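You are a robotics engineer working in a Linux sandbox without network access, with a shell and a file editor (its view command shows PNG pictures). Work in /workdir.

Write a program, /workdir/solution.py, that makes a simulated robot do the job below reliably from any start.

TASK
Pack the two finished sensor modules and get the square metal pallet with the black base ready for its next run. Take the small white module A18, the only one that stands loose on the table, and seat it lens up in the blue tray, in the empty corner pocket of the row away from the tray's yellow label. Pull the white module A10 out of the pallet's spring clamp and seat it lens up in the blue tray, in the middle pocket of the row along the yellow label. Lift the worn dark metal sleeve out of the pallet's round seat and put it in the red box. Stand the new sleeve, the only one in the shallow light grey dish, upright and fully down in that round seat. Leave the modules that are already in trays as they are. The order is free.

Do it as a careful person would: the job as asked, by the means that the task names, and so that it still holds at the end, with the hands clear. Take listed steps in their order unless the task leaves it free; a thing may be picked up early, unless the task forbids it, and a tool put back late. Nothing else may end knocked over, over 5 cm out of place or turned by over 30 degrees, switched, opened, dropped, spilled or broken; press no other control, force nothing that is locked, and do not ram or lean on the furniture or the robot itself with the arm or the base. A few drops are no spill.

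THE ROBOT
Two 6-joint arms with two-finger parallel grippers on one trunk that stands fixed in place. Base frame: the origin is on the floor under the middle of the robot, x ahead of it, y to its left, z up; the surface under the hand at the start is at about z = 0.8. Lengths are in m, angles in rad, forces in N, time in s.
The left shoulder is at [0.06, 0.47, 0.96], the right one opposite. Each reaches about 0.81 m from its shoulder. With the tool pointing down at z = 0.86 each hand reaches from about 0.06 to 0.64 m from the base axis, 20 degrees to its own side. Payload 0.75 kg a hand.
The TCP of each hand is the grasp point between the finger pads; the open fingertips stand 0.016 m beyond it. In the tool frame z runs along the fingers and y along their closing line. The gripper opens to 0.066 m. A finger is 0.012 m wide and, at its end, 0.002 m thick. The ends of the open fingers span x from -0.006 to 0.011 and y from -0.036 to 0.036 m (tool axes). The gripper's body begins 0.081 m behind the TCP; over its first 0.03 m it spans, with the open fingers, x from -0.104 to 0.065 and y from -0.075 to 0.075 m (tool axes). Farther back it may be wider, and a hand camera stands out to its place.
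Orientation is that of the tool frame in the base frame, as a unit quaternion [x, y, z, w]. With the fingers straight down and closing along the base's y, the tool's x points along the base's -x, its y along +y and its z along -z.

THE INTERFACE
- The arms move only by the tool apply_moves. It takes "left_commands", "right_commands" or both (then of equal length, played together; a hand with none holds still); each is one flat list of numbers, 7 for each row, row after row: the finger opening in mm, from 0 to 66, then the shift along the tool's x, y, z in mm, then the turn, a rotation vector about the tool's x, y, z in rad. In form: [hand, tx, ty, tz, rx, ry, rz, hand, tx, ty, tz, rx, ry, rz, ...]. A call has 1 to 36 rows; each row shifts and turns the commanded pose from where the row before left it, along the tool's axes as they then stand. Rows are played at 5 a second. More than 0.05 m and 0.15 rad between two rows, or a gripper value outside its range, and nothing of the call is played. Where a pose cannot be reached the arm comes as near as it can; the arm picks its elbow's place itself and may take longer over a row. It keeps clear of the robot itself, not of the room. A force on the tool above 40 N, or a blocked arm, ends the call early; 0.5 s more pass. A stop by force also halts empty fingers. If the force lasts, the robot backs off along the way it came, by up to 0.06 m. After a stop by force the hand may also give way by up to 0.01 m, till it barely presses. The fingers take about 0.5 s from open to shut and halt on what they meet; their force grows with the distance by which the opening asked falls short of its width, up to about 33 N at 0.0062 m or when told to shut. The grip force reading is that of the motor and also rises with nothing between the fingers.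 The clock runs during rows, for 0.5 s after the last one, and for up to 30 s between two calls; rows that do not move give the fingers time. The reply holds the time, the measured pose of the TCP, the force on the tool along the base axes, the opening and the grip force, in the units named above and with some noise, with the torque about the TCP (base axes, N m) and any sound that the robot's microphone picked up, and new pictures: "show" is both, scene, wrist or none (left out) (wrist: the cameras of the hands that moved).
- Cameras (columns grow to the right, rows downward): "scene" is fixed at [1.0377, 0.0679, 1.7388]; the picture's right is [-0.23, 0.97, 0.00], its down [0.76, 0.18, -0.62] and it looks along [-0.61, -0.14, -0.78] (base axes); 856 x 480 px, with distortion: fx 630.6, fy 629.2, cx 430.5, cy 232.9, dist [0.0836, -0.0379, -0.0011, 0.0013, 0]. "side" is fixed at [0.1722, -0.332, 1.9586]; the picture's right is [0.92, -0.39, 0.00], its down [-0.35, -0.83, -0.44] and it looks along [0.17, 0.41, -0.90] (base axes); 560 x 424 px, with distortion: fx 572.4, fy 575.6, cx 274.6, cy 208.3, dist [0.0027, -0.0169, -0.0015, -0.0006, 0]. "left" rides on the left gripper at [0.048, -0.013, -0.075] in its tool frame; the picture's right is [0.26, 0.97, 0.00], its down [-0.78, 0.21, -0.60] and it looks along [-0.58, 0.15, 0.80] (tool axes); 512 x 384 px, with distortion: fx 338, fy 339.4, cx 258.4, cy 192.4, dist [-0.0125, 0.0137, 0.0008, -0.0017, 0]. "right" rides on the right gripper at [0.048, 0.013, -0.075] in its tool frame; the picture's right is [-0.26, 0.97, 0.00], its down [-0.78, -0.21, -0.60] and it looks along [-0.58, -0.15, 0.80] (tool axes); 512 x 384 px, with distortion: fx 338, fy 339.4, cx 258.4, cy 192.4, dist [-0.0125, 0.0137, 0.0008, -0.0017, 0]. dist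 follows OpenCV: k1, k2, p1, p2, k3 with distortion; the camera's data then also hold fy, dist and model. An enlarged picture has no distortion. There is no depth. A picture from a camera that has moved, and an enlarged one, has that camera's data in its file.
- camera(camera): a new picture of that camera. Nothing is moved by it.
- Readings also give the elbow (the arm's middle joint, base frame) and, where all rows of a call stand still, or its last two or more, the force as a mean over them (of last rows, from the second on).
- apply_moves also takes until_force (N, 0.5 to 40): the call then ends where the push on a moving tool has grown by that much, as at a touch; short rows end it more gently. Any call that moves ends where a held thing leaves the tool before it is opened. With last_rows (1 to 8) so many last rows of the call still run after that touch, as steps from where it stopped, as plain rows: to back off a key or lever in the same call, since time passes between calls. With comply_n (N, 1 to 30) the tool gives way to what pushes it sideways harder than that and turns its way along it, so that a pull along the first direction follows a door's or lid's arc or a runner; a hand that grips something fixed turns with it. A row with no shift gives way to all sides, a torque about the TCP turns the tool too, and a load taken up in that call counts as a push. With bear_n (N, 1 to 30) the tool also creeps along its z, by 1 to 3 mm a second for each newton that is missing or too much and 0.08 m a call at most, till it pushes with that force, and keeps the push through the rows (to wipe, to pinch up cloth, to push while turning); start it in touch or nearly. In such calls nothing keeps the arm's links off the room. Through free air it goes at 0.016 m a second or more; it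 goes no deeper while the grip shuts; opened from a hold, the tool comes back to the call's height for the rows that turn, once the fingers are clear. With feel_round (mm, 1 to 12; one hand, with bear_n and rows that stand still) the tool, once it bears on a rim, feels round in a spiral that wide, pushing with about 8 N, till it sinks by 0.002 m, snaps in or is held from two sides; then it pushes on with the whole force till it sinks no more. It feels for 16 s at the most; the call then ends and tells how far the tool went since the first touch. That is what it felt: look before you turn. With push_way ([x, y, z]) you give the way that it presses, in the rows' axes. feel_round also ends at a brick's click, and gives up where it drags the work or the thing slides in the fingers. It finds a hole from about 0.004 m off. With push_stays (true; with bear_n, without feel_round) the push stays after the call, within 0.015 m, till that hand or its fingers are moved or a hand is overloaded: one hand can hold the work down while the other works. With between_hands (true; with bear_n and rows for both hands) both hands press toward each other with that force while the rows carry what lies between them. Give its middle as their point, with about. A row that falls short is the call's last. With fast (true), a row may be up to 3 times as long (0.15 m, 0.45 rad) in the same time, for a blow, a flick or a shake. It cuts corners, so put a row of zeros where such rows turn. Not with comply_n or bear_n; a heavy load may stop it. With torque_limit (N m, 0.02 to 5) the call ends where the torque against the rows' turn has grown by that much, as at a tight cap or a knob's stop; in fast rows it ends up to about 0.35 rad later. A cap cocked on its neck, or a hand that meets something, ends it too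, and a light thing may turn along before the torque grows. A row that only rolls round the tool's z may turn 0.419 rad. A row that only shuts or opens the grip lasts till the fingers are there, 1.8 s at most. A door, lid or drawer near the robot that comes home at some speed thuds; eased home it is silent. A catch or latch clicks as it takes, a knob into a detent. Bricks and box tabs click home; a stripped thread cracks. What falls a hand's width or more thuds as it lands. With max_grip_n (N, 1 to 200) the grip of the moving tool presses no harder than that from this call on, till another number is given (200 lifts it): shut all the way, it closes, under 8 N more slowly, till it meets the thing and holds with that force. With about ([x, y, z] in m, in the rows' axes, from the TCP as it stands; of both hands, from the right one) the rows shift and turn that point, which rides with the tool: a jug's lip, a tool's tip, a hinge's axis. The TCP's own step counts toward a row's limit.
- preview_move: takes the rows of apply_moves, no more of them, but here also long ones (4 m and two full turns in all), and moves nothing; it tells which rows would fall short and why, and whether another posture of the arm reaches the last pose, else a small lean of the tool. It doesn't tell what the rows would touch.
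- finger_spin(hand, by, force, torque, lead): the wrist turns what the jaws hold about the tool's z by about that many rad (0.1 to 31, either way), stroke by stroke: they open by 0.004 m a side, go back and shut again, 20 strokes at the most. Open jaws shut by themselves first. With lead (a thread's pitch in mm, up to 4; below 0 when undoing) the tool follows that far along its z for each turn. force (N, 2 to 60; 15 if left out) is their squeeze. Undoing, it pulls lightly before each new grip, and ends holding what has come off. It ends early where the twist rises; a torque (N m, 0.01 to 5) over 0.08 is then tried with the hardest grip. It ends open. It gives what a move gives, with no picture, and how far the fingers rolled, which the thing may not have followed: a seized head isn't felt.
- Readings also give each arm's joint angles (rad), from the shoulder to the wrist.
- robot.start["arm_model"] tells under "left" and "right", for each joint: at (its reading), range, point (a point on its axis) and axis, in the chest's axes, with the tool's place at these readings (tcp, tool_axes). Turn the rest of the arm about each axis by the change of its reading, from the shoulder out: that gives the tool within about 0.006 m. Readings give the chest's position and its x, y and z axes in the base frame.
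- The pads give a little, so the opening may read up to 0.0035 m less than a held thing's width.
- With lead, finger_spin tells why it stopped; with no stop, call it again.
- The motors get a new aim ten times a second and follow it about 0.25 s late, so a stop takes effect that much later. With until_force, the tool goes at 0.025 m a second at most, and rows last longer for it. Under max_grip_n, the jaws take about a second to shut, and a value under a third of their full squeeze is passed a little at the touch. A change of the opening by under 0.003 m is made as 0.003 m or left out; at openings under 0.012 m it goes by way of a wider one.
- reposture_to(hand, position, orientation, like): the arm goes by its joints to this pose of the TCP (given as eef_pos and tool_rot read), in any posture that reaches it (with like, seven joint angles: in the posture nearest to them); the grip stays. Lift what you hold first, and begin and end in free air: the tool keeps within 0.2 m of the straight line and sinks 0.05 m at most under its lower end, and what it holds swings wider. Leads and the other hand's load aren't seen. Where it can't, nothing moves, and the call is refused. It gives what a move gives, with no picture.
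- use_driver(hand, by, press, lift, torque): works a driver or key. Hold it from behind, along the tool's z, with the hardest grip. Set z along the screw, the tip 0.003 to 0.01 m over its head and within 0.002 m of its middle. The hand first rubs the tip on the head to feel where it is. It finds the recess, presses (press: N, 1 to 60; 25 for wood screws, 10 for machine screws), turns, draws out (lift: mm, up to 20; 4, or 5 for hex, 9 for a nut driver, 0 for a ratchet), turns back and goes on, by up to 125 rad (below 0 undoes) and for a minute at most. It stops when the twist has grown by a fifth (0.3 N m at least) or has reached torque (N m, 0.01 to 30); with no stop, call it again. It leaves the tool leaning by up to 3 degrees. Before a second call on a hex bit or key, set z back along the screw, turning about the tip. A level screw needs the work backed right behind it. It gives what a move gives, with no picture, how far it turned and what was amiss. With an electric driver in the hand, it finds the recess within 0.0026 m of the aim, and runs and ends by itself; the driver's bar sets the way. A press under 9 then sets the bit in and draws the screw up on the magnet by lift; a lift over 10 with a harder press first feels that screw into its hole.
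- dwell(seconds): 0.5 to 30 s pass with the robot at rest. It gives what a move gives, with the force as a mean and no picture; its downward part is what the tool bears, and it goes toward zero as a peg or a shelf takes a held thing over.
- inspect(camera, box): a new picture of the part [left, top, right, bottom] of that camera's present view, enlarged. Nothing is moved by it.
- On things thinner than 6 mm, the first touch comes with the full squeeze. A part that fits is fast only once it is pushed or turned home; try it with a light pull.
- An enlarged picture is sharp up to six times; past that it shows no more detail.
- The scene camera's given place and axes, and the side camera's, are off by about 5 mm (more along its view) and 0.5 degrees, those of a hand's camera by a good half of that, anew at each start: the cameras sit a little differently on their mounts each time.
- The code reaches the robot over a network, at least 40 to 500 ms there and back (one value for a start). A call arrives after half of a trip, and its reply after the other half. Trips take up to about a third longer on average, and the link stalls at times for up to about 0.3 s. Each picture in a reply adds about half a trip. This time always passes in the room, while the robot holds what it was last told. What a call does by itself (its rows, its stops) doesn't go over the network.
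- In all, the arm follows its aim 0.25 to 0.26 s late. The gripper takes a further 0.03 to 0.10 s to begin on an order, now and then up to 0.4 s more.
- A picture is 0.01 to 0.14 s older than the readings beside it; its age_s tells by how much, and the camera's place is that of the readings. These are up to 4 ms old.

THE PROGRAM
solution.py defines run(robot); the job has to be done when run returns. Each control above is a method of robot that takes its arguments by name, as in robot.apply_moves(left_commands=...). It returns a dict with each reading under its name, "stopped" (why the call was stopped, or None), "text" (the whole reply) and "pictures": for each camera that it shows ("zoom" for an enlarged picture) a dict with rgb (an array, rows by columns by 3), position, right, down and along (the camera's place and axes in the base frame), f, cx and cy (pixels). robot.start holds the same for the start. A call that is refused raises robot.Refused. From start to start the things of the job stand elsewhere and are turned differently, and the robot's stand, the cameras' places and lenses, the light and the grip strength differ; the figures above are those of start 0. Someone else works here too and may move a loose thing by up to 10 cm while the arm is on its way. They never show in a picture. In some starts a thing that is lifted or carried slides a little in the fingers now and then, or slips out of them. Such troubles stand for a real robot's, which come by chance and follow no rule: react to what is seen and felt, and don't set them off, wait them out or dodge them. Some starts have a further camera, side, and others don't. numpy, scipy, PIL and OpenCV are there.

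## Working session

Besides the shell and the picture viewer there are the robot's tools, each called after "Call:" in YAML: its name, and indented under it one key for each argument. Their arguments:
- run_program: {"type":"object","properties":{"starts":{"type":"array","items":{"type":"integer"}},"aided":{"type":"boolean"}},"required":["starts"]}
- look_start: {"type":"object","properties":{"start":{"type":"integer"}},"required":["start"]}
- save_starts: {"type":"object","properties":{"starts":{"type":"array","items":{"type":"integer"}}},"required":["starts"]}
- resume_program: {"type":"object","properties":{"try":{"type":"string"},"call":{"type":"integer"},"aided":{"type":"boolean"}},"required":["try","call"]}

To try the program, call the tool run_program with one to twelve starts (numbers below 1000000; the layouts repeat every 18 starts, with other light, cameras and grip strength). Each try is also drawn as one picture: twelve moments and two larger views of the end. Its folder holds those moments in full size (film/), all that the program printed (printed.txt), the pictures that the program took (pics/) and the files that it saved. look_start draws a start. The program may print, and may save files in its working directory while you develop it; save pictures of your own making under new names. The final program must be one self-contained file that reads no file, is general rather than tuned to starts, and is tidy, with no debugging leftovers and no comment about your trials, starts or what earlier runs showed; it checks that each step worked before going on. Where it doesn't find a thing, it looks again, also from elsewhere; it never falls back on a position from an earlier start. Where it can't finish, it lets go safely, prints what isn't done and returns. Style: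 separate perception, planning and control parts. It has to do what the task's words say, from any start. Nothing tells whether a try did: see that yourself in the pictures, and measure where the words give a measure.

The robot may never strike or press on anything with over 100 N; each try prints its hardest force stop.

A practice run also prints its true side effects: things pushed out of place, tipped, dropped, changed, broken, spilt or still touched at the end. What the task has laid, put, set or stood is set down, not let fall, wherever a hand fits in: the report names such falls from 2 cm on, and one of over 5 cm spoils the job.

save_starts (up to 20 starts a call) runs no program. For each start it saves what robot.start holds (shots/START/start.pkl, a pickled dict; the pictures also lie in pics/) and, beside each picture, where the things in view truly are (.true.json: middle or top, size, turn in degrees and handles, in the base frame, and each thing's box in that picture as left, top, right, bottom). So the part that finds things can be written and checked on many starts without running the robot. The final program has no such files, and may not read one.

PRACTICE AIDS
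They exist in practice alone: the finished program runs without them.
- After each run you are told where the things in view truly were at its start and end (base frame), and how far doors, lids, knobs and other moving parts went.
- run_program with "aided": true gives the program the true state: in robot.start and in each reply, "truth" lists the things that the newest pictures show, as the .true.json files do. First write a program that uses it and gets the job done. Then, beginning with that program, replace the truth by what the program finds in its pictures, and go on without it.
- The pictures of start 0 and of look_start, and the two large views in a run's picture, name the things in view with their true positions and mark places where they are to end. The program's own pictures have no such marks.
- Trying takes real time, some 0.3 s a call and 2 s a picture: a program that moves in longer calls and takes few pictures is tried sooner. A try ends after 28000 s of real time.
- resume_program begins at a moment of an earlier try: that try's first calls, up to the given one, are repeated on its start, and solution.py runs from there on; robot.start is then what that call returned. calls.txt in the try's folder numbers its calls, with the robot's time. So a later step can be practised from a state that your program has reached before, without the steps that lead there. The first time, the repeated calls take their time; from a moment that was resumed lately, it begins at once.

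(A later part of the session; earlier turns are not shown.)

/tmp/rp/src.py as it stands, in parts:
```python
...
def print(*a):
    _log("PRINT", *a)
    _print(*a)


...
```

```bash
cd /workdir && cat src/p7_control.py src/p3b_kinematics.py
```

```text
# ======================================================================== control

class Play:
    """Learns how far short of their commands the soft joints of an arm come to rest.

    A Kalman filter over: the error of the commanded pose as it is kept track of (6), the sag of each
    joint (6), its friction against the way it went (6), and how the shoulder's two grow with the reach.
    """

    def __init__(self, side):
        self.side = side
        self.state = np.r_[np.zeros(6), (0, -5, -1, 0, 0, 0), (1.5, 17, 6, 1.5, 2.5, 2), -20, 25] * 1e-3
        spread = np.r_[np.zeros(6), (1, 6, 4, 1.5, 3, 1.5), (0.7, 4, 2, 0.7, 1, 1), 25, 20] * 1e-3
        self.covariance = np.diag(spread) ** 2

    def lose_track(self, q, shift, turn):
        A = adjoint(forward(self.side, q))
        self.covariance[:6], self.covariance[:, :6] = 0, 0
        self.covariance[:6, :6] = A @ spread(shift, turn) @ A.T

    def _terms(self, q, ways):
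        reach = np.linalg.norm((apply(forward(self.side, q), -HAND * EZ) - SHOULDER[self.side])[:2])
        return np.c_[np.eye(6), np.diag(ways), np.outer(np.eye(6)[1], (reach - 0.4) * np.array([1, ways[1]]))]

    def command_for(self, q, ways):
        return q + self._terms(q, ways) @ self.state[6:]

    def learn(self, q, miss, ways, travel):
        """Takes in how far the joints missed; gives the correction of the commanded pose."""
        drift = (0.15 + min(travel, 1)) * np.array([0.5, 2.5, 1.5, 0.5, 1, 0.5]) * 1e-3
        self.covariance += np.diag(np.r_[np.zeros(6), drift, drift, 0, 0] ** 2)
        to_joints = np.linalg.inv(jacobian(self.side, q))
        H = np.c_[-to_joints @ adjoint(inverse(forward(self.side, q))), self._terms(q, ways)]
        noise = to_joints @ spread(0.4 * MM, 0.003) @ to_joints.T
        moving = np.array([0.7, 2, 1.5, 1, 1, 1]) * 1e-3 * (1 + 3 * min(travel, 0.7))
        noise += np.diag(np.where(ways, moving, self.state[12:18] + 0.002) ** 2)
        gain = self.covariance @ H.T @ np.linalg.inv(H @ self.covariance @ H.T + noise)
        self.covariance -= gain @ H @ self.covariance
        self.state += gain @ miss
        self.state[12:18] = np.maximum(self.state[12:18], 0)
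        correction, self.state[:6] = twist(self.state[:6]), 0
        return correction


class Arm:
    """Drives one arm to wanted joint readings."""

    WIDEST, MOST_ROWS, GENTLE, FIRM = 0.066, 36, 6, 200

    def __init__(self, robot, world, side):
        self.robot, self.world, self.side, self.hand = robot, world, side, world.hands[side]
        self.command, self.opening = self.hand.joints.copy(), self.WIDEST
        self.play = Play(side)
        self.play.lose_track(self.command, 8 * MM, 0.025)

    def _rows(self, commands):
        """Rows that lead through these joint commands, each with the command that it ends on."""
        rows, last = [], self.command
        for command in commands:
            whole = difference(forward(self.side, last), forward(self.side, command))
            count = 1 + int(max(np.linalg.norm(whole[:3]) / 0.045, np.linalg.norm(whole[3:]) / 0.135))
            stops = np.linspace(last, command, count + 1)
            poses = forward(self.side, stops)
            for A, B, stop in zip(poses, poses[1:], stops[1:]):
                step = difference(A, B)
                rows.append(([self.opening / MM, *(step[:3] / MM), *step[3:]], stop))
            last = command
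        return rows

    def _play(self, commands, show, **options):
        rows = self._rows(commands)
        while rows:
            batch, rows = rows[:self.MOST_ROWS], rows[self.MOST_ROWS:]
            numbers = [float(number) for row, _ in batch for number in row]
            try:
                reply = self.robot.apply_moves(**{self.side + "_commands": numbers}, **options,
                                               show="wrist" if show and not rows else "none")
            except self.robot.Refused as refusal:
                raise Trouble(f"a move was refused ({refusal})") from refusal
            self.world.take_reading(reply)
            self.command = batch[-1][1]
            if reply["stopped"] or "out of reach" in reply["text"]:
                self.command = self.hand.joints.copy()
                self.play.lose_track(self.command, 5 * MM, 0.015)
                raise Trouble(f"the {self.side} arm did not get there ({reply['stopped'] or 'out of reach'})")
        return self.world.view(self.side, reply["pictures"][self.side]) if show else None

    def follow(self, path, show=True, free=True):
        """Goes through the joint readings of the path, a row for each; gives the hand's view at the end."""
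        start = last = self.hand.joints
        commands, ways = [], np.zeros(6)
        for q in path:
            moved = np.abs(q - last) > 0.0008
            ways, last = np.where(moved, np.sign(q - last), ways), np.where(moved, q, last)
            commands.append(self.play.command_for(last, ways))
        view = self._play(commands + commands[-1:] * 5 + [self.play.command_for(last, 0.3 * ways)], show)
        if free:
            correction = self.play.learn(last, last - self.hand.joints, ways, np.abs(last - start).max())
            self.command = joints_for(self.side, correction @ forward(self.side, self.command))
        return view

    def glide(self, *poses, pace=10 * MM, show=True, free=True):
        """Takes the tool along straight lines to where it truly is at these poses."""
        path = []
        for start, end in zip((self.world.tool(self.side),) + poses, poses):
            step = difference(start, end)
            count = 1 + int(max(np.linalg.norm(step[:3]) / pace, np.linalg.norm(step[3:]) / 0.06))
            shares = np.sin(np.arange(1, count + 1) / count * math.pi / 2)
            path += [start @ twist(share * step) for share in shares] + [end] * 2 * (end is not poses[-1])
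        path = self.world.joints_for(self.side, np.array(path))
        if not within_limits(path).all():
            raise Trouble(f"the {self.side} arm cannot reach that far")
        return self.follow(path, show, free)

    def travel(self, corners, show=True):
        """Goes by straight stretches of its joints, easing in and out of each."""
        path = []
        for a, b in zip(corners, corners[1:]):
            tips = forward(self.side, np.linspace(a, b, 6))[:, :3, 3]
            length = np.linalg.norm(np.diff(tips, axis=0), axis=1).sum()
            count = 2 + int(max(length / 0.025, np.linalg.norm(b - a) / 0.09))
            shares = np.arange(1, count + 1) / count
            path.extend(a + np.outer(shares - 0.1 * np.sin(2 * math.pi * shares), b - a))
        return self.follow(path, show)

    def grip(self, opening, force=FIRM, show=False):
        self.opening = min(opening, self.WIDEST)
        return self._play([self.command] * 2, show, max_grip_n=force)


class Scout:
    """Takes pictures, and finds the things in them."""

    AREA = (0.2, 0.78), (-0.5, 0.58)

    def __init__(self, robot, world):
        self.robot, self.world = robot, world

    def look(self, camera):
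        return self.world.view(camera, self.robot.camera(camera=camera)["pictures"][camera])

    def close_up(self, view, points):
        """An enlarged picture of the part of a view that holds the points; None if it does not hold them."""
        pixels, depth = view.project(points)
        middle = (pixels.min(axis=0) + pixels.max(axis=0)) / 2
        if depth.min() < 0.02 or not view.inside(middle, -10):
            return None
        size = view.size * np.clip(((np.ptp(pixels, axis=0) + 24) / view.size).max(), 1 / 6, 1)
        corner = np.clip(middle - size / 2, 0, view.size - size)
        reply = self.robot.inspect(camera=view.camera, box=[int(n) for n in (*corner, *(corner + size))])
        return self.world.view(view.camera, reply["pictures"]["zoom"])

    def study(self, view, but=None):
        """Learns from the large things that a view shows well."""
        world = self.world
        shares = {name: world.in_sight(view, name) for name in LARGE if name in world and name != but}
        for name in sorted(shares, key=shares.get, reverse=True):
            if shares[name] > 0.35:
                world.unsettle(name, 0.5 * MM, 0.3 * DEG)
                world.observe(view, name, least=World.CLEAR)

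    def misses(self, view, name, share):
        """Whether a close look does not show a thing, though that share of it should be in sight."""
        world = self.world
        close = self.close_up(view, apply(world[name], world.kinds[name].corners))
        world.unsettle(name, 0.5 * MM, 0.5 * DEG)
        return close is not None and world.in_sight(close, name) > share and not world.observe(close, name)

    def find_host(self, view, name):
        world, kind = self.world, HOSTS[name]
        area = [(at - 0.12, at + 0.12) for at in world[name][:2, 3]] if name in world.lost else self.AREA
        world.aim(view)
        for fit in search(view, kind, *area)[:4]:
            if fit.evidence < 0.1 or not has_colours(view, kind.shape, fit.pose):
                continue
            T = levelled(fit.pose)
            close = self.close_up(view, apply(T, kind.corners)) or view
            _, seen, _ = world.try_pose(close, kind, T, resting(T, 4 * MM, 4 * DEG))
            if seen.evidence > kind.proof:
                world.enter(name, kind, T, resting(T, 0.015, 5 * DEG))
                world.observe(close, name, least=0.1)
                return True
        return False

    def find_post(self, views):
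        """Much else has long plain edges too, so every view has a say on each guess at the post."""
        world, best = self.world, (0.2, None)
        for view in views:
            for guess in search(view, POST, *self.AREA)[:3]:
                for flip in (0, math.pi):
                    T = levelled(guess.pose) @ standing(0, 0, flip, 0)
                    fits = [world.try_pose(other, POST, T, resting(T, 4 * MM, 2 * DEG))[1] for other in views]
                    support = np.mean([fit.evidence for fit in fits])
                    if support > best[0]:
                        best = support, levelled(max(fits, key=lambda fit: fit.evidence).pose)
            if best[0] > 0.48:
                break
        if best[1] is not None:
            world.enter("post", POST, best[1], resting(best[1], 5 * MM, 2 * DEG))
            for view in views:
                world.observe(view, "post", least=World.CLEAR)

    def find_at(self, view, name, host, stance):
        """Looks whether a small thing stands at a given place, or lies askew there."""
        world, kind = self.world, SMALL[name]
        T = world[host] @ stance if host else stance
        close = self.close_up(view, apply(T, 1.3 * kind.corners))
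        if close is None or world.ground(T[:3, 3]) != host:
            return False
        ties = {host: adjoint(inverse(stance))} if host else {name: np.eye(6)}
        leeways = resting(T, 2 * MM, 5 * DEG), spread(3 * MM, 10 * DEG)
        standing_fit, askew = (world.try_pose(close, kind, T, leeway, ties)[1] for leeway in leeways)
        is_askew = askew.evidence - 0.12 > standing_fit.evidence
        if max(standing_fit.evidence, askew.evidence - 0.12) < world.proof(name, T):
            return False
        if is_askew and np.linalg.norm(difference(T, askew.pose)[:3]) > 8 * MM:
            return False
        world.enter(name, kind, askew.pose if is_askew else T, leeways[is_askew], host)
        world.observe(close, name)
        return True

    def find_around(self, view, name, around, reach, host=None):
        """Looks closely for a small thing within reach of a point, on a host or on the table."""
        world, kind, level = self.world, SMALL[name], TABLE + FLOORS[host]
        spans = np.add.outer(around[:2], (-reach, reach))
        close = self.close_up(view, np.array(list(itertools.product(*(spans + (-0.02, 0.02)), (level, level + 0.03)))))
        if close is None:
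            return False
        others = [world[other][:2, 3] for other in world.lying_about() if other not in LARGE]
        for fit in search(close, kind, *spans, level, count=6):
            T = levelled(fit.pose, level)
            if (fit.evidence > world.proof(name, T) and fit.share > 0.45 and world.ground(T[:3, 3]) == host
                    and all(np.linalg.norm(T[:2, 3] - other) > 0.012 for other in others)):
                if kind is MODULE and not host and in_pocket(close, fit.pose):
                    return False
                world.enter(name, kind, T, resting(T, 0.01, 5 * DEG), host)
                world.observe(close, name)
                return True
        return False

    def find_loose(self, view, name):
        """Looks for a small thing at the dark spots on the open table; near where it was, if that is certain."""
        self.world.aim(view)
        spots, strengths = dark_spots(view, *self.AREA)
        if not len(spots):
            return False
        bare = bare_around(view, bare_table(view), spots)
        merits = np.minimum(strengths, 0.6) * bare ** 2
        if name in self.world.lost:
            distances = np.linalg.norm(spots - self.world[name][:2, 3], axis=1)
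            merits /= 1 + (distances / 0.12) ** 4
            bare *= (distances < 0.15) | (name == "A18" and name not in self.world.certain)
        return any(bare[index] > 0.4 and self.find_around(view, name, spots[index], 0.018)
                   for index in np.argsort(-merits)[:7])

    def find(self, view, name):
        """Looks for a thing in a view: where it last stood, on the things near there, then on the open table."""
        world = self.world
        if name in HOSTS:
            return self.find_host(view, name)
        if name in world.rests and self.find_at(view, name, *world.rests[name]):
            return True
        hosts = ["dish"] if name == "new" else []
        if name in world.lost:
            hosts = [host for host in HOSTS if host in world
                     and np.linalg.norm((world[host] - world[name])[:2, 3]) < world.kinds[host].radius + 0.05]
        return (any(self.find_around(view, name, world[host][:3, 3], 0.7 * world.kinds[host].radius, host)
                    for host in hosts if host in world)
                or (name == "A18" or name in world.lost) and self.find_loose(view, name))

    def find_in_pockets(self, view):
        """Which of the tray's pockets the view shows filled (True) or empty (False)."""
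        world, found = self.world, {}
        close = self.close_up(view, apply(world["tray"], TRAY.corners))
        if close is None or not world.observe(close, "tray", least=0.25):
            return found
        for pocket, stance in POCKETS.items():
            world.aim(close, but=pocket)
            poses = [world["tray"] @ stance @ standing(0, 0, turn, 0) for turn in (0, math.pi)]
            fit = max((locate(close, MODULE.shape, Fit(T, resting(T, MM, 2 * DEG))) for T in poses),
                      key=lambda fit: fit.evidence)
            if fit.share > 0.5 and fit.count > 60:
                found[pocket] = fit.score > 0.25
                if found[pocket]:
                    T = min(poses, key=lambda T: np.linalg.norm(difference(T, fit.pose)))
                    world.enter(pocket, MODULE, T, resting(T, MM, 2 * DEG), "tray")
        return found


# ======================================================================== kinematics

SIDES = ("left", "right")
SHOULDER = {"left": np.array([0.06, 0.47, 0.96]), "right": np.array([0.06, -0.47, 0.96])}
UPPER_ARM, FOREARM, HAND = np.array([0.05955, 0, 0.3]), 0.3, 0.1998
STRAIGHT_ELBOW = math.atan2(UPPER_ARM[0], UPPER_ARM[2])
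LOWEST = np.array([-3.05, -1.81, STRAIGHT_ELBOW + 0.15, -3.05, 0.15, -3.05])
HIGHEST = np.array([3.05, 1.22, 3.1, 3.05, 2.19, 3.05])
POINTING_DOWN = np.diag([-1.0, 1.0, -1.0])


def turned(axis, angles):
    return Rotation.from_rotvec(np.reshape(angles, (-1, 1)) * axis).as_matrix().reshape(np.shape(angles) + (3, 3))


def links(side, q):
    """Poses of upper arm, forearm and tool for joint angles of any array shape."""
    q = np.moveaxis(np.asarray(q, float), -1, 0)
    frames = np.tile(np.eye(4), (3,) + q[0].shape + (1, 1))
    upper = turned(EZ, q[0]) @ turned(EY, q[1])
    fore = upper @ turned(EY, q[2])
    tool = fore @ turned(EZ, q[3]) @ turned(EY, q[4]) @ turned(EZ, q[5])
    elbow = SHOULDER[side] + upper @ UPPER_ARM
    frames[..., :3, :3] = upper, fore, tool
    frames[0, ..., :3, 3], frames[1, ..., :3, 3] = SHOULDER[side], elbow
    frames[2, ..., :3, 3] = elbow + FOREARM * fore[..., 2] + HAND * tool[..., 2]
    return frames


def forward(side, q):
    return links(side, q)[2]


def jacobian(side, q):
    """How the tool moves, in its own axes, with each joint."""
    T = forward(side, q)
    return np.array([difference(T, moved) for moved in forward(side, q + 1e-4 * np.eye(6))]).T / 1e-4


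def joints_for(side, T):
    """Joint angles, elbow up, for tool poses of any array shape; out of reach, the elbow is straight."""
    x, y, z = np.moveaxis(T[..., :3, 3] - HAND * T[..., :3, 2] - SHOULDER[side], -1, 0)
    upper = np.linalg.norm(UPPER_ARM)
    bend = np.arccos(np.clip((x * x + y * y + z * z - upper ** 2 - FOREARM ** 2) / (2 * upper * FOREARM), -1, 1))
    waist, elbow = np.arctan2(y, x), bend + STRAIGHT_ELBOW
    shoulder = (np.arctan2(np.hypot(x, y), z) - STRAIGHT_ELBOW
                - np.arctan2(FOREARM * np.sin(bend), upper + FOREARM * np.cos(bend)))
    M = np.swapaxes(turned(EZ, waist) @ turned(EY, shoulder + elbow), -1, -2) @ T[..., :3, :3]
    return np.stack([waist, shoulder, elbow, np.arctan2(M[..., 1, 2], M[..., 0, 2]),
                     np.arccos(np.clip(M[..., 2, 2], -1, 1)), np.arctan2(M[..., 2, 1], -M[..., 2, 0])], axis=-1)


def within_limits(q, margin=0.0):
    return ((q >= LOWEST + margin) & (q <= HIGHEST - margin)).all(axis=-1)


def read_joints(side, reply):
    """The six joint angles of a reply, made finer by the reading of the tool's place."""
    q = np.array(reply[side + "_joint angles"], float)[[0, 1, 3, 4, 5, 6]]
    q *= (-1, 1, 1, -1, 1, -1) if side == "left" else 1
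    T = forward(side, q)
    J = T[:3, :3] @ jacobian(side, q)[:3]
    miss = np.array(reply[side + "_eef_pos"]) - T[:3, 3]
    return q + J.T @ np.linalg.solve(J @ J.T + 0.02 * np.eye(3), miss)
```

```bash
cd /workdir && cat src/p8_job.py; ls runs/040_start244/pics | sed -n 200,250p; ls runs/040_start244/film
```

```text
# ======================================================================== the job

class Job:
    STEPS = {"worn": "the worn sleeve in the red box", "A10": "module A10 in its pocket",
             "A18": "module A18 in its pocket", "new": "the new sleeve in the round seat"}
    ATTEMPTS = 20
    LOOKOUTS = np.array(list(itertools.product((0.4, 0.6), (-0.3, -0.1, 0.1, 0.3), [TABLE])))

    def __init__(self, robot):
        self.world = World(robot.start)
        self.planner, self.scout = Planner(self.world), Scout(robot, self.world)
        self.arms = {side: Arm(robot, self.world, side) for side in SIDES}
        self.filled, self.done, self.setbacks = {}, set(), 0

    def rest_joints(self, side):
        inward = -25 * DEG if side == "left" else 25 * DEG
        return joints_for(side, standing(*SHOULDER[side][:2], inward, 0) @ standing(0.22, 0, inward, 1.1)
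                          @ pose(rotation=POINTING_DOWN))

    def draw_back(self, side):
        start, rest = self.world.hands[side].joints, self.rest_joints(side)
        self.arms[side].travel([start, np.r_[start[0], rest[1:5], start[5]], rest], show=False)

    def go(self, side, joints, show=True):
        return self.arms[side].travel(self.planner.route(side, joints), show)

    def park(self, side):
        if np.abs(self.world.hands[side].joints - self.rest_joints(side)).max() > 0.1:
            self.go(side, self.rest_joints(side), show=False)

    def vantages(self, points=()):
        """Views of the bench: from the cameras as they stand with the free hands parked, then from over the points."""
        world = self.world
        free = [side for side, hand in world.hands.items() if not hand.held]
        for side in free:
            self.park(side)
        for camera in (*world.given, *SIDES):
            yield self.scout.look(camera)
        for point in points:
            for side in sorted(SIDES, key=lambda side: (side not in free, np.linalg.norm(point - SHOULDER[side]))):
                try:
                    self.park(SIDES[side == "left"])
                    view = self.go(side, self.planner.viewpoint(side, point, 0.25))
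                except Trouble:
                    continue
                yield view
                break

    def survey(self):
        """Maps the bench from afar."""
        world, scout = self.world, self.scout
        for side in SIDES:
            self.draw_back(side)
        views = list(self.vantages())
        for view in views:
            if view.camera in SIDES:
                world.calibrate(view)
            scout.study(view)
            for name in HOSTS:
                if name not in world:
                    scout.find(view, name)
        scout.find_post(views)
        if "pallet" in world:
            self.load_pallet()
        for view in views:
            for name in ("new", "A18"):
                if name not in world:
                    scout.find(view, name)
            if "tray" in world and len(self.filled) < len(POCKETS):
                self.filled = {**scout.find_in_pockets(view), **self.filled}
        for view in views:
            world.aim(view)
            world.clutter.add(view, world.hulls())

    def load_pallet(self):
        for name, stance in (("A10", CLAMP), ("worn", SEAT)):
            self.world.enter(name, SMALL[name], self.world["pallet"] @ stance,
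                             resting(stance, 1.5 * MM, 2 * DEG), "pallet")

    def seek(self, name):
        """Looks for a thing that is not on the map, from one place after another."""
        world = self.world
        points = list(world.clutter.least_seen(self.LOOKOUTS))
        if name in world.lost:
            points.insert(0, np.append(world[name][:2, 3], TABLE))
        for view in self.vantages(points):
            self.scout.study(view)
            if self.scout.find(view, name):
                return
        raise Impasse(f"{name} cannot be found")

    def require(self, *names):
        for name in names:
            if name not in self.world:
                self.seek(name)
                if name == "pallet" and "A10" not in self.world.hosts:
                    self.load_pallet()

    def empty_corner(self):
        """The corner pocket of the row away from the label that had no module in it."""
        views = self.vantages([self.world["tray"][:3, 3]])
        while not any(corner in self.filled for corner in ((1, -1), (1, 1))):
            view = next(views, None)
            if view is None:
                raise Impasse("the tray's corner pockets cannot be seen")
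            self.filled = {**self.scout.find_in_pockets(view), **self.filled}
        return min(((1, -1), (1, 1)), key=lambda corner: self.filled.get(corner, 0.5))

    def check(self, view, name, share=0.0):
        """Learns from the hand's view, which has to show a thing if that share of it should be in sight."""
        world = self.world
        if world.hosts[name]:
            self.check(view, world.hosts[name], share=0.3)
        world.unsettle(name, 0.25 * MM, 0.25 * MM / world.kinds[name].radius)
        if world.in_sight(view, name) < share:
            world.observe(view, name, least=World.CLEAR)
        elif not (world.observe(view, name) or world.observe_widely(view, name)):
            world.distrust(view.camera)
            raise Lost(name)

    def take_bearings(self, side, name, grasp):
        """Shows the hand's camera the large things near a thing, till the arm's error is known well there."""
        world = self.world
        nearest = sorted((other for other in HOSTS if other in world),
                         key=lambda other: np.linalg.norm(world[other][:3, 3] - world[name][:3, 3]))
        for other in nearest[:2]:
            if world.doubt(side, world.joints_for(side, world[name] @ grasp.pose), name) > 7 * MM:
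                with contextlib.suppress(Trouble):
                    self.scout.study(self.go(side, self.planner.viewpoint(side, world[other][:3, 3], 0.25)))

    def check_held(self, view, in_touch=False):
        hand = self.world.hands[view.camera]
        if hand.opening < 4 * MM:
            raise Lost(hand.held)
        self.world.observe_held(view, in_touch)

    def check_carried(self, view, place, in_touch=False):
        self.check_held(view, in_touch)
        if place.host:
            self.check(view, place.host, share=0.3)
        else:
            self.scout.study(view)

    def steer(self, side, wanted, point, check, slop):
        """Moves the tool to a pose that the pictures keep correcting, till a point of it is near enough.

        Where a small correction does not overcome the joints' friction, the tool comes down anew.
        """
        world, run_up = self.world, []
        for attempt in range(7):
            check(self.arms[side].glide(*run_up, wanted()))
            miss = apply(world.tool(side), point) - apply(wanted(), point)
            if np.linalg.norm(miss / slop) < 1 + 0.25 * max(attempt - 1, 0):
                return miss
            if attempt > 1 and miss[2] > 5 * MM:
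                raise Trouble(f"the {side} hand is held back")
            run_up = [shifted(wanted(), 0.01 * EZ)] if miss[2] < -2 * MM or attempt % 3 == 2 else []
        raise Trouble(f"the {side} hand does not settle")

    def pick(self, name, grasp, lift=Planner.LIFT, force=Arm.FIRM):
        world, side = self.world, grasp.side
        arm, hand = self.arms[side], world.hands[side]
        self.planner.intend(side, world[name] @ grasp.pose)
        self.park(SIDES[side == "left"])
        arm.grip(grasp.width + Planner.SPREAD)
        if not world.hosts[name]:
            self.take_bearings(side, name, grasp)

        def wanted(back):
            return lambda: backed(world[name] @ grasp.pose, back)

        def check(view):
            self.check(view, name)

        view = self.go(side, self.planner.standoff(side, wanted(0.085)() @ pose(6 * MM * EX)))
        self.scout.study(view, but=world.hosts[name])
        self.check(view, name, share=0.5)
        self.steer(side, wanted(Planner.BACK), TIP, check, 3 * MM)
        self.steer(side, wanted(0.018), TIP, check, 2 * MM)
        self.steer(side, wanted(0), TIP, check, 1.4 * MM)
        view = arm.grip(0, force, show=True)
        if not 4 * MM < hand.opening < grasp.width + 2.5 * MM:
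            raise Trouble(f"the fingers did not close on {name}")
        world.unsettle(name, *((2 * MM, 25 * DEG) if grasp.roughness else (1.2 * MM, 12 * DEG)))
        if not grasp.roughness:
            world.centre(side, name, grasp.pose)
        if not world.observe(view, name):
            raise Trouble(f"{name} does not sit between the fingers as planned")
        world.take_hold(view, name)
        self.check_held(arm.glide(shifted(world.tool(side), lift * EZ), pace=6 * MM, free=False))

    def over(self, side, place, shift):
        """The tool's pose at which what it holds is off its place by this shift."""
        return shifted(place.pose(self.world), shift) @ inverse(self.world.hands[side].hold)

    def hover(self, side, place, shift, slop, in_touch=False):
        self.steer(side, lambda: self.over(side, place, shift), self.world.hands[side].hold[:3, 3],
                   lambda view: self.check_carried(view, place, in_touch), slop)

    def lower_into(self, side, place):
        """Lowers the held thing into its place.

        It is led in from the shoulder's side, since the soft arm drifts outward on its way down. Where it
        meets the rim instead, it is aimed a little aside and has to sink well below that height.
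        """
        world, arm, hand = self.world, self.arms[side], self.world.hands[side]

        def offset():
            return world[hand.held][:3, 3] - place.pose(world)[:3, 3]

        aim = Aim(place.leeway, place.pose(world)[:3, 3] - apply(self.over(side, place, 0 * EZ), hand.mount[:3, 3]))
        sunk, inward = 2.2 * MM, unit((SHOULDER[side] - place.pose(world)[:3, 3]) * (1, 1, 0))
        for lead in (0.4 * MM, 1.1 * MM, 1.1 * MM):
            lateral = aim.best() + lead * inward
            self.hover(side, place, (place.rim + 0.012) * EZ, 2.5 * MM)
            self.hover(side, place, lateral + (place.rim + 0.0025) * EZ, (0.45 * place.leeway,) * 2 + (2 * MM,), True)
            for depth in (0.5 * MM, 2.5 * MM):
                if offset()[2] > MM:
                    view = arm.glide(self.over(side, place, lateral - depth * EZ), pace=1.2 * MM, free=False)
                    self.check_carried(view, place, in_touch=True)
            if offset()[2] < sunk:
                return
            sunk = min(sunk, offset()[2] - 2 * MM)
            aim.failed(offset())
        raise Trouble(f"{hand.held} does not go down into its place")

    def lower_onto_table(self, side, place):
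        """The bare table gives the hand no sight of its height, so the thing is lowered till it holds the hand back."""
        world, arm = self.world, self.arms[side]
        self.hover(side, place, 0.015 * EZ, 3 * MM)
        for height in np.arange(7, -22, -4) * MM:
            before, wanted = world.tool(side)[2, 3], self.over(side, place, height * EZ)
            arm.glide(wanted, pace=3 * MM, show=False, free=False)
            if world.tool(side)[2, 3] > max(wanted[2, 3] + 3.5 * MM, before - 1.5 * MM):
                self.check_held(arm.glide(world.tool(side), free=False), in_touch=True)
                world.touch(side, TABLE)
                return
        raise Trouble("the table cannot be felt")

    def put(self, side, place, straight=False):
        world, arm, hand = self.world, self.arms[side], self.world.hands[side]
        name = hand.held
        self.planner.intend(side, self.over(side, place, 0 * EZ))
        if not straight:
            view = self.go(side, self.planner.standoff(side, self.over(side, place, (Planner.LIFT + 0.005) * EZ)))
            if place.host:
                self.scout.study(view, but=place.host)
            self.check_carried(view, place)
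        if place.host:
            self.lower_into(side, place)
        else:
            self.lower_onto_table(side, place)
        world.let_go(arm.grip(hand.opening + 9 * MM, show=True), place.host, place.pose(world)[2, 3])
        self.check(arm.glide(backed(world.tool(side), Planner.BACK)), name)

    def recover(self):
        """Opens empty fingers and takes the hands up from the things."""
        world = self.world
        for side, hand in world.hands.items():
            arm, tool = self.arms[side], world.tool(side)
            if hand.held and hand.opening < 4 * MM:
                world.lose(hand.held)
            with contextlib.suppress(Trouble):
                if not hand.held and arm.opening == 0:
                    arm.grip(hand.opening + 9 * MM)
                if tool[2, 3] < TABLE + 0.1:
                    arm.glide(shifted(tool, 0.04 * EZ) if hand.held else backed(tool, 0.05), show=False)

    def goal(self, name):
        self.require("pallet", *{"worn": ["box"], "new": ["dish"]}.get(name, ["tray"]))
        if name == "worn":
            return Tub("box")
        if name == "new":
            if self.world.hosts["worn"] == "pallet":
                raise Impasse("the round seat is not free")
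            return Place("pallet", SEAT, 4.2 * MM, 1.3 * MM)
        return Place("tray", POCKETS[(-1, 0) if name == "A10" else self.empty_corner()], 4 * MM, 1.5 * MM)

    def haul(self, name):
        """Draws a module that stands out of reach of every grasp a little way along, just off the table."""
        world = self.world
        plan = SMALL[name] is MODULE and not world.hosts[name] and self.planner.haul(name)
        if not plan and world.times_missed(name, world[name]) > 2:
            raise Impasse(f"{name} stands where neither hand can take it")
        if not plan:
            raise Lost(name, "cannot be taken where it seems to be")
        pinch, end = plan
        self.pick(name, pinch, lift=0.01, force=Arm.GENTLE)
        T = end @ world.hands[pinch.side].hold
        self.put(pinch.side, Place(None, levelled(T)), straight=True)

    def advance(self, name, goal):
        """Takes a thing up, or puts it down at its goal or on the way there."""
        plan = self.planner.carriage(name, goal)
        hand = self.world.holder(name)
        if hand:
            self.put(hand.side, plan[1] if plan else self.planner.refuge(hand.side))
        elif plan:
            self.pick(name, plan[0])
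        else:
            self.haul(name)

    def attempt(self, step, *arguments):
        """Does a step, and makes ready for another if it goes wrong; whether there is any use in going on."""
        try:
            step(*arguments)
        except Trouble as trouble:
            print(trouble)
            self.setbacks += 1
            self.planner.failed()
            if isinstance(trouble, Lost):
                self.world.lose(trouble.name)
            self.recover()
            return not isinstance(trouble, Impasse)
        return True

    def work_on(self, name):
        goal = self.goal(name)
        self.require(*(other for other in HOSTS if other in self.world.lost), name)
        if not self.world.holder(name) and goal.holds(self.world, name):
            self.done.add(name)
        else:
            self.advance(name, goal)

    def set_down(self, side):
        self.put(side, self.planner.refuge(side))

    def reorient(self):
        """Forgets what was learned about the free arms, and checks the map against the view from afar."""
        world = self.world
        view = next(self.vantages())
        for side, hand in world.hands.items():
            if not hand.held:
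                world.forget(side)
        for name in ("tray", "box", "dish"):
            if name in world and self.scout.misses(view, name, share=0.4):
                world.lose(name)

    def achieve(self, name):
        """Works on a thing till it is at its goal; failing that, leaves it standing somewhere safe."""
        before = self.setbacks
        for _ in range(self.ATTEMPTS):
            if self.setbacks >= before + 3:
                self.attempt(self.reorient)
                before = self.setbacks
            if name in self.done or not self.attempt(self.work_on, name):
                break
        for side, hand in 3 * list(self.world.hands.items()):
            if hand.held:
                self.attempt(self.set_down, side)

    def review(self):
        """Looks once more, with the hands out of the way, whether the things are still where they were put."""
        view = next(self.vantages())
        self.scout.study(view)
        for name in sorted(self.done):
            if self.scout.misses(view, name, share=0.8):
                self.done.remove(name)
                raise Lost(name)

    def run(self):
        self.attempt(self.survey)
        for _ in range(2):
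            if len(self.done) < len(self.STEPS):
                for name in self.STEPS:
                    self.achieve(name)
                self.attempt(self.review)
        for side in SIDES:
            self.attempt(self.park, side)
        for name, step in self.STEPS.items():
            if name not in self.done:
                print("Not done:", step)


def run(robot):
    Job(robot).run()
160_left.png
162_left.json
162_left.png
163_left.json
163_left.png
164_left.json
164_left.png
165_left.json
165_left.png
167_scene.json
167_scene.png
168_zoom.json
168_zoom.png
169_zoom.json
169_zoom.png
170_zoom.json
170_zoom.png
171_zoom.json
171_zoom.png
00_0s.png
01_22s.png
02_57s.png
03_87s.png
04_112s.png
05_145s.png
06_176s.png
07_231s.png
08_284s.png
09_354s.png
10_417s.png
11_486s.png
```

```bash
cd /workdir && cat > solution.py <<'EOF'
def run(robot):
    print(robot.start["text"][:1800])
    for camera in ("scene", "side", "left"):
        try:
            robot.camera(camera=camera)
        except Exception as error:
            print(camera, error)
EOF
ls runs/040_start244/pics | grep png | sed -n 85,110p
```

```text
141_right.png
142_right.png
143_right.png
144_right.png
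145_right.png
147_right.png
148_right.png
151_left.png
153_left.png
154_left.png
155_left.png
156_left.png
157_left.png
158_left.png
159_left.png
160_left.png
162_left.png
163_left.png
164_left.png
165_left.png
167_scene.png
168_zoom.png
169_zoom.png
170_zoom.png
171_zoom.png
```

Call:
resume_program:
  try: "040_start244"
  call: 84

```text
start 244: the program ran to its end; ended at 318 s after 3 calls; force stops 1, the hardest at 40 N; side effects: module is still touched; picture: runs/041_start244/film.png
truly, at the start (base frame, m): sensor module middle [0.564, 0.072, 0.814], turned 140.0 degrees; blue module tray back right pocket top [0.441, -0.124, 0.805], turned -90.0 degrees; sensor module middle [0.374, 0.126, 0.872], turned -90.0 degrees; blue module tray front middle pocket top [0.387, -0.07, 0.805], turned -90.0 degrees; worn lens sleeve middle [0.425, 0.142, 0.858], turned -90.0 degrees; red reject box middle [0.312, 0.386, 0.817], turned 145.0 degrees; lens sleeve middle [0.599, 0.185, 0.815], turned -90.0 degrees; round pallet seat top [0.425, 0.142, 0.847], turned -90.0 degrees; nest jaw middle [0.384, 0.095, 0.852], slid to 0.0004 (shut 0.0, open 0.006); workpiece pallet middle [0.404, 0.13, 0.835], turned -90.0 degrees; blue module tray middle [0.414, -0.07, 0.807], turned -90.0 degrees; sensor module middle [0.441, -0.016, 0.819], turned -90.0 degrees; pressure knob middle [0.535, 0.37, 0.866], turned to 0.0 degrees (shut -90.0, open 45.0); sleeve dish middle [0.599, 0.185, 0.808], turned -86.0 degrees; air valve lever middle [0.535, 0.471, 0.865], turned to 0.0 degrees (shut 0.0, open 90.0); sensor module middle [0.601, -0.269, 0.819], turned -89.0 degrees
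truly, at the end (base frame, m): sensor module middle [0.443, -0.005, 0.914], turned 134.0 degrees; blue module tray back right pocket top [0.441, -0.124, 0.805], turned -90.0 degrees; sensor module middle [0.387, -0.07, 0.819], turned -90.0 degrees; blue module tray front middle pocket top [0.387, -0.07, 0.805], turned -90.0 degrees; worn lens sleeve middle [0.309, 0.386, 0.815], turned -62.0 degrees; red reject box middle [0.312, 0.386, 0.817], turned 145.0 degrees; lens sleeve middle [0.599, 0.185, 0.815], turned -90.0 degrees; round pallet seat top [0.425, 0.142, 0.847], turned -90.0 degrees; sensor module middle [0.441, -0.016, 0.819], turned -90.0 degrees; nest jaw middle [0.384, 0.095, 0.852], slid to -0.0 (shut 0.0, open 0.006); blue module tray middle [0.414, -0.07, 0.807], turned -90.0 degrees; workpiece pallet middle [0.404, 0.13, 0.835], turned -90.0 degrees; sleeve dish middle [0.599, 0.185, 0.808], turned -86.0 degrees; hex key middle [0.704, 0.17, 0.802], turned -78.0 degrees; sensor module middle [0.601, -0.269, 0.819], turned -89.0 degrees; sensor module middle [0.655, -0.267, 0.819], turned -89.0 degrees
truly, parts that move: nest jaw slides from 0 (shut) to 6 (open) mm: 0.4 at the start, -0 to 0.5 on the way, -0 at the end; pressure knob turns from -90 (shut) to 45 (open) degrees: 0 at the start, 0 to 0 on the way, 0 at the end; air valve lever turns from 0 (shut) to 90 (open) degrees: 0 at the start, 0 to 0 on the way, 0 at the end; alcohol dispenser dish slides from 0 (shut) to 5 (open) mm: -0 at the start, -0 to -0 on the way, -0 at the end; tester hood turns from 0 (shut) to 105 (open) degrees: -0 at the start, -0 to -0 on the way, -0 at the end; pallet stopper slides from 0 (shut) to 12 (open) mm: -0 at the start, -0 to -0 on the way, -0 at the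 end
time: 317.0
left_eef_pos: [0.4404, -0.01, 0.9237]
left_tool_rot: [0.407, 0.907, -0.05, 0.094]
left_wrist_force: [-21.1, 27.7, -5.8]
left_torque: [-0.25, -0.2, 0.05]
left_opening: 0.0208
left_gripper_force: 32.6
left_joint angles: [0.899, 0.89, 0.0, 0.625, 0.003, 1.412, 0.056]
left_elbow: [0.2282, 0.258, 1.1022]
right_eef_pos: [0.259, -0.3775, 1.1009]
right_tool_rot: [-0.422, 0.907, 0.001, 0.002]
right_wrist_force: [0.9, 0.2, 0.7]
right_torque: [-0.01, 0.0, -0.02]
right_opening: 0.0298
right_gripper_force: 0.1
right_joint angles: [0.433, -0.454, 0.0, 1.874, 0.002, 1.717, -0.436]
right_elbow: [-0.011, -0.503, 1.256]
left joints allow a turn about the tool's z of: [2.967, -2.967]
chest position: [-0.0, -0.0001, 0.9599]
chest axes: [[1.0, 0.0, -0.0001], [0.0, 1.0, 0.0], [0.0001, 0.0, 1.0]]
stops so far: 1, the hardest at 40 N
stopped in row 9 (left hand): the force on the tool passed its limit at 40 N (the readings are from after the stop); the commanded pose is now the measured one
```

```bash
cd /workdir && cp final_run039.py solution.py && ls runs/041_start244/pics && python3 - <<'EOF'
import glob, cv2, numpy as np
fs=sorted(glob.glob('runs/041_start244/pics/*.png'))
print(fs[-4:])
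EOF
```

```text
115_left.json
115_left.png
116_scene.json
116_scene.png
117_side.json
117_side.png
118_left.json
118_left.png
['runs/041_start244/pics/115_left.png', 'runs/041_start244/pics/116_scene.png', 'runs/041_start244/pics/117_side.png', 'runs/041_start244/pics/118_left.png']
```

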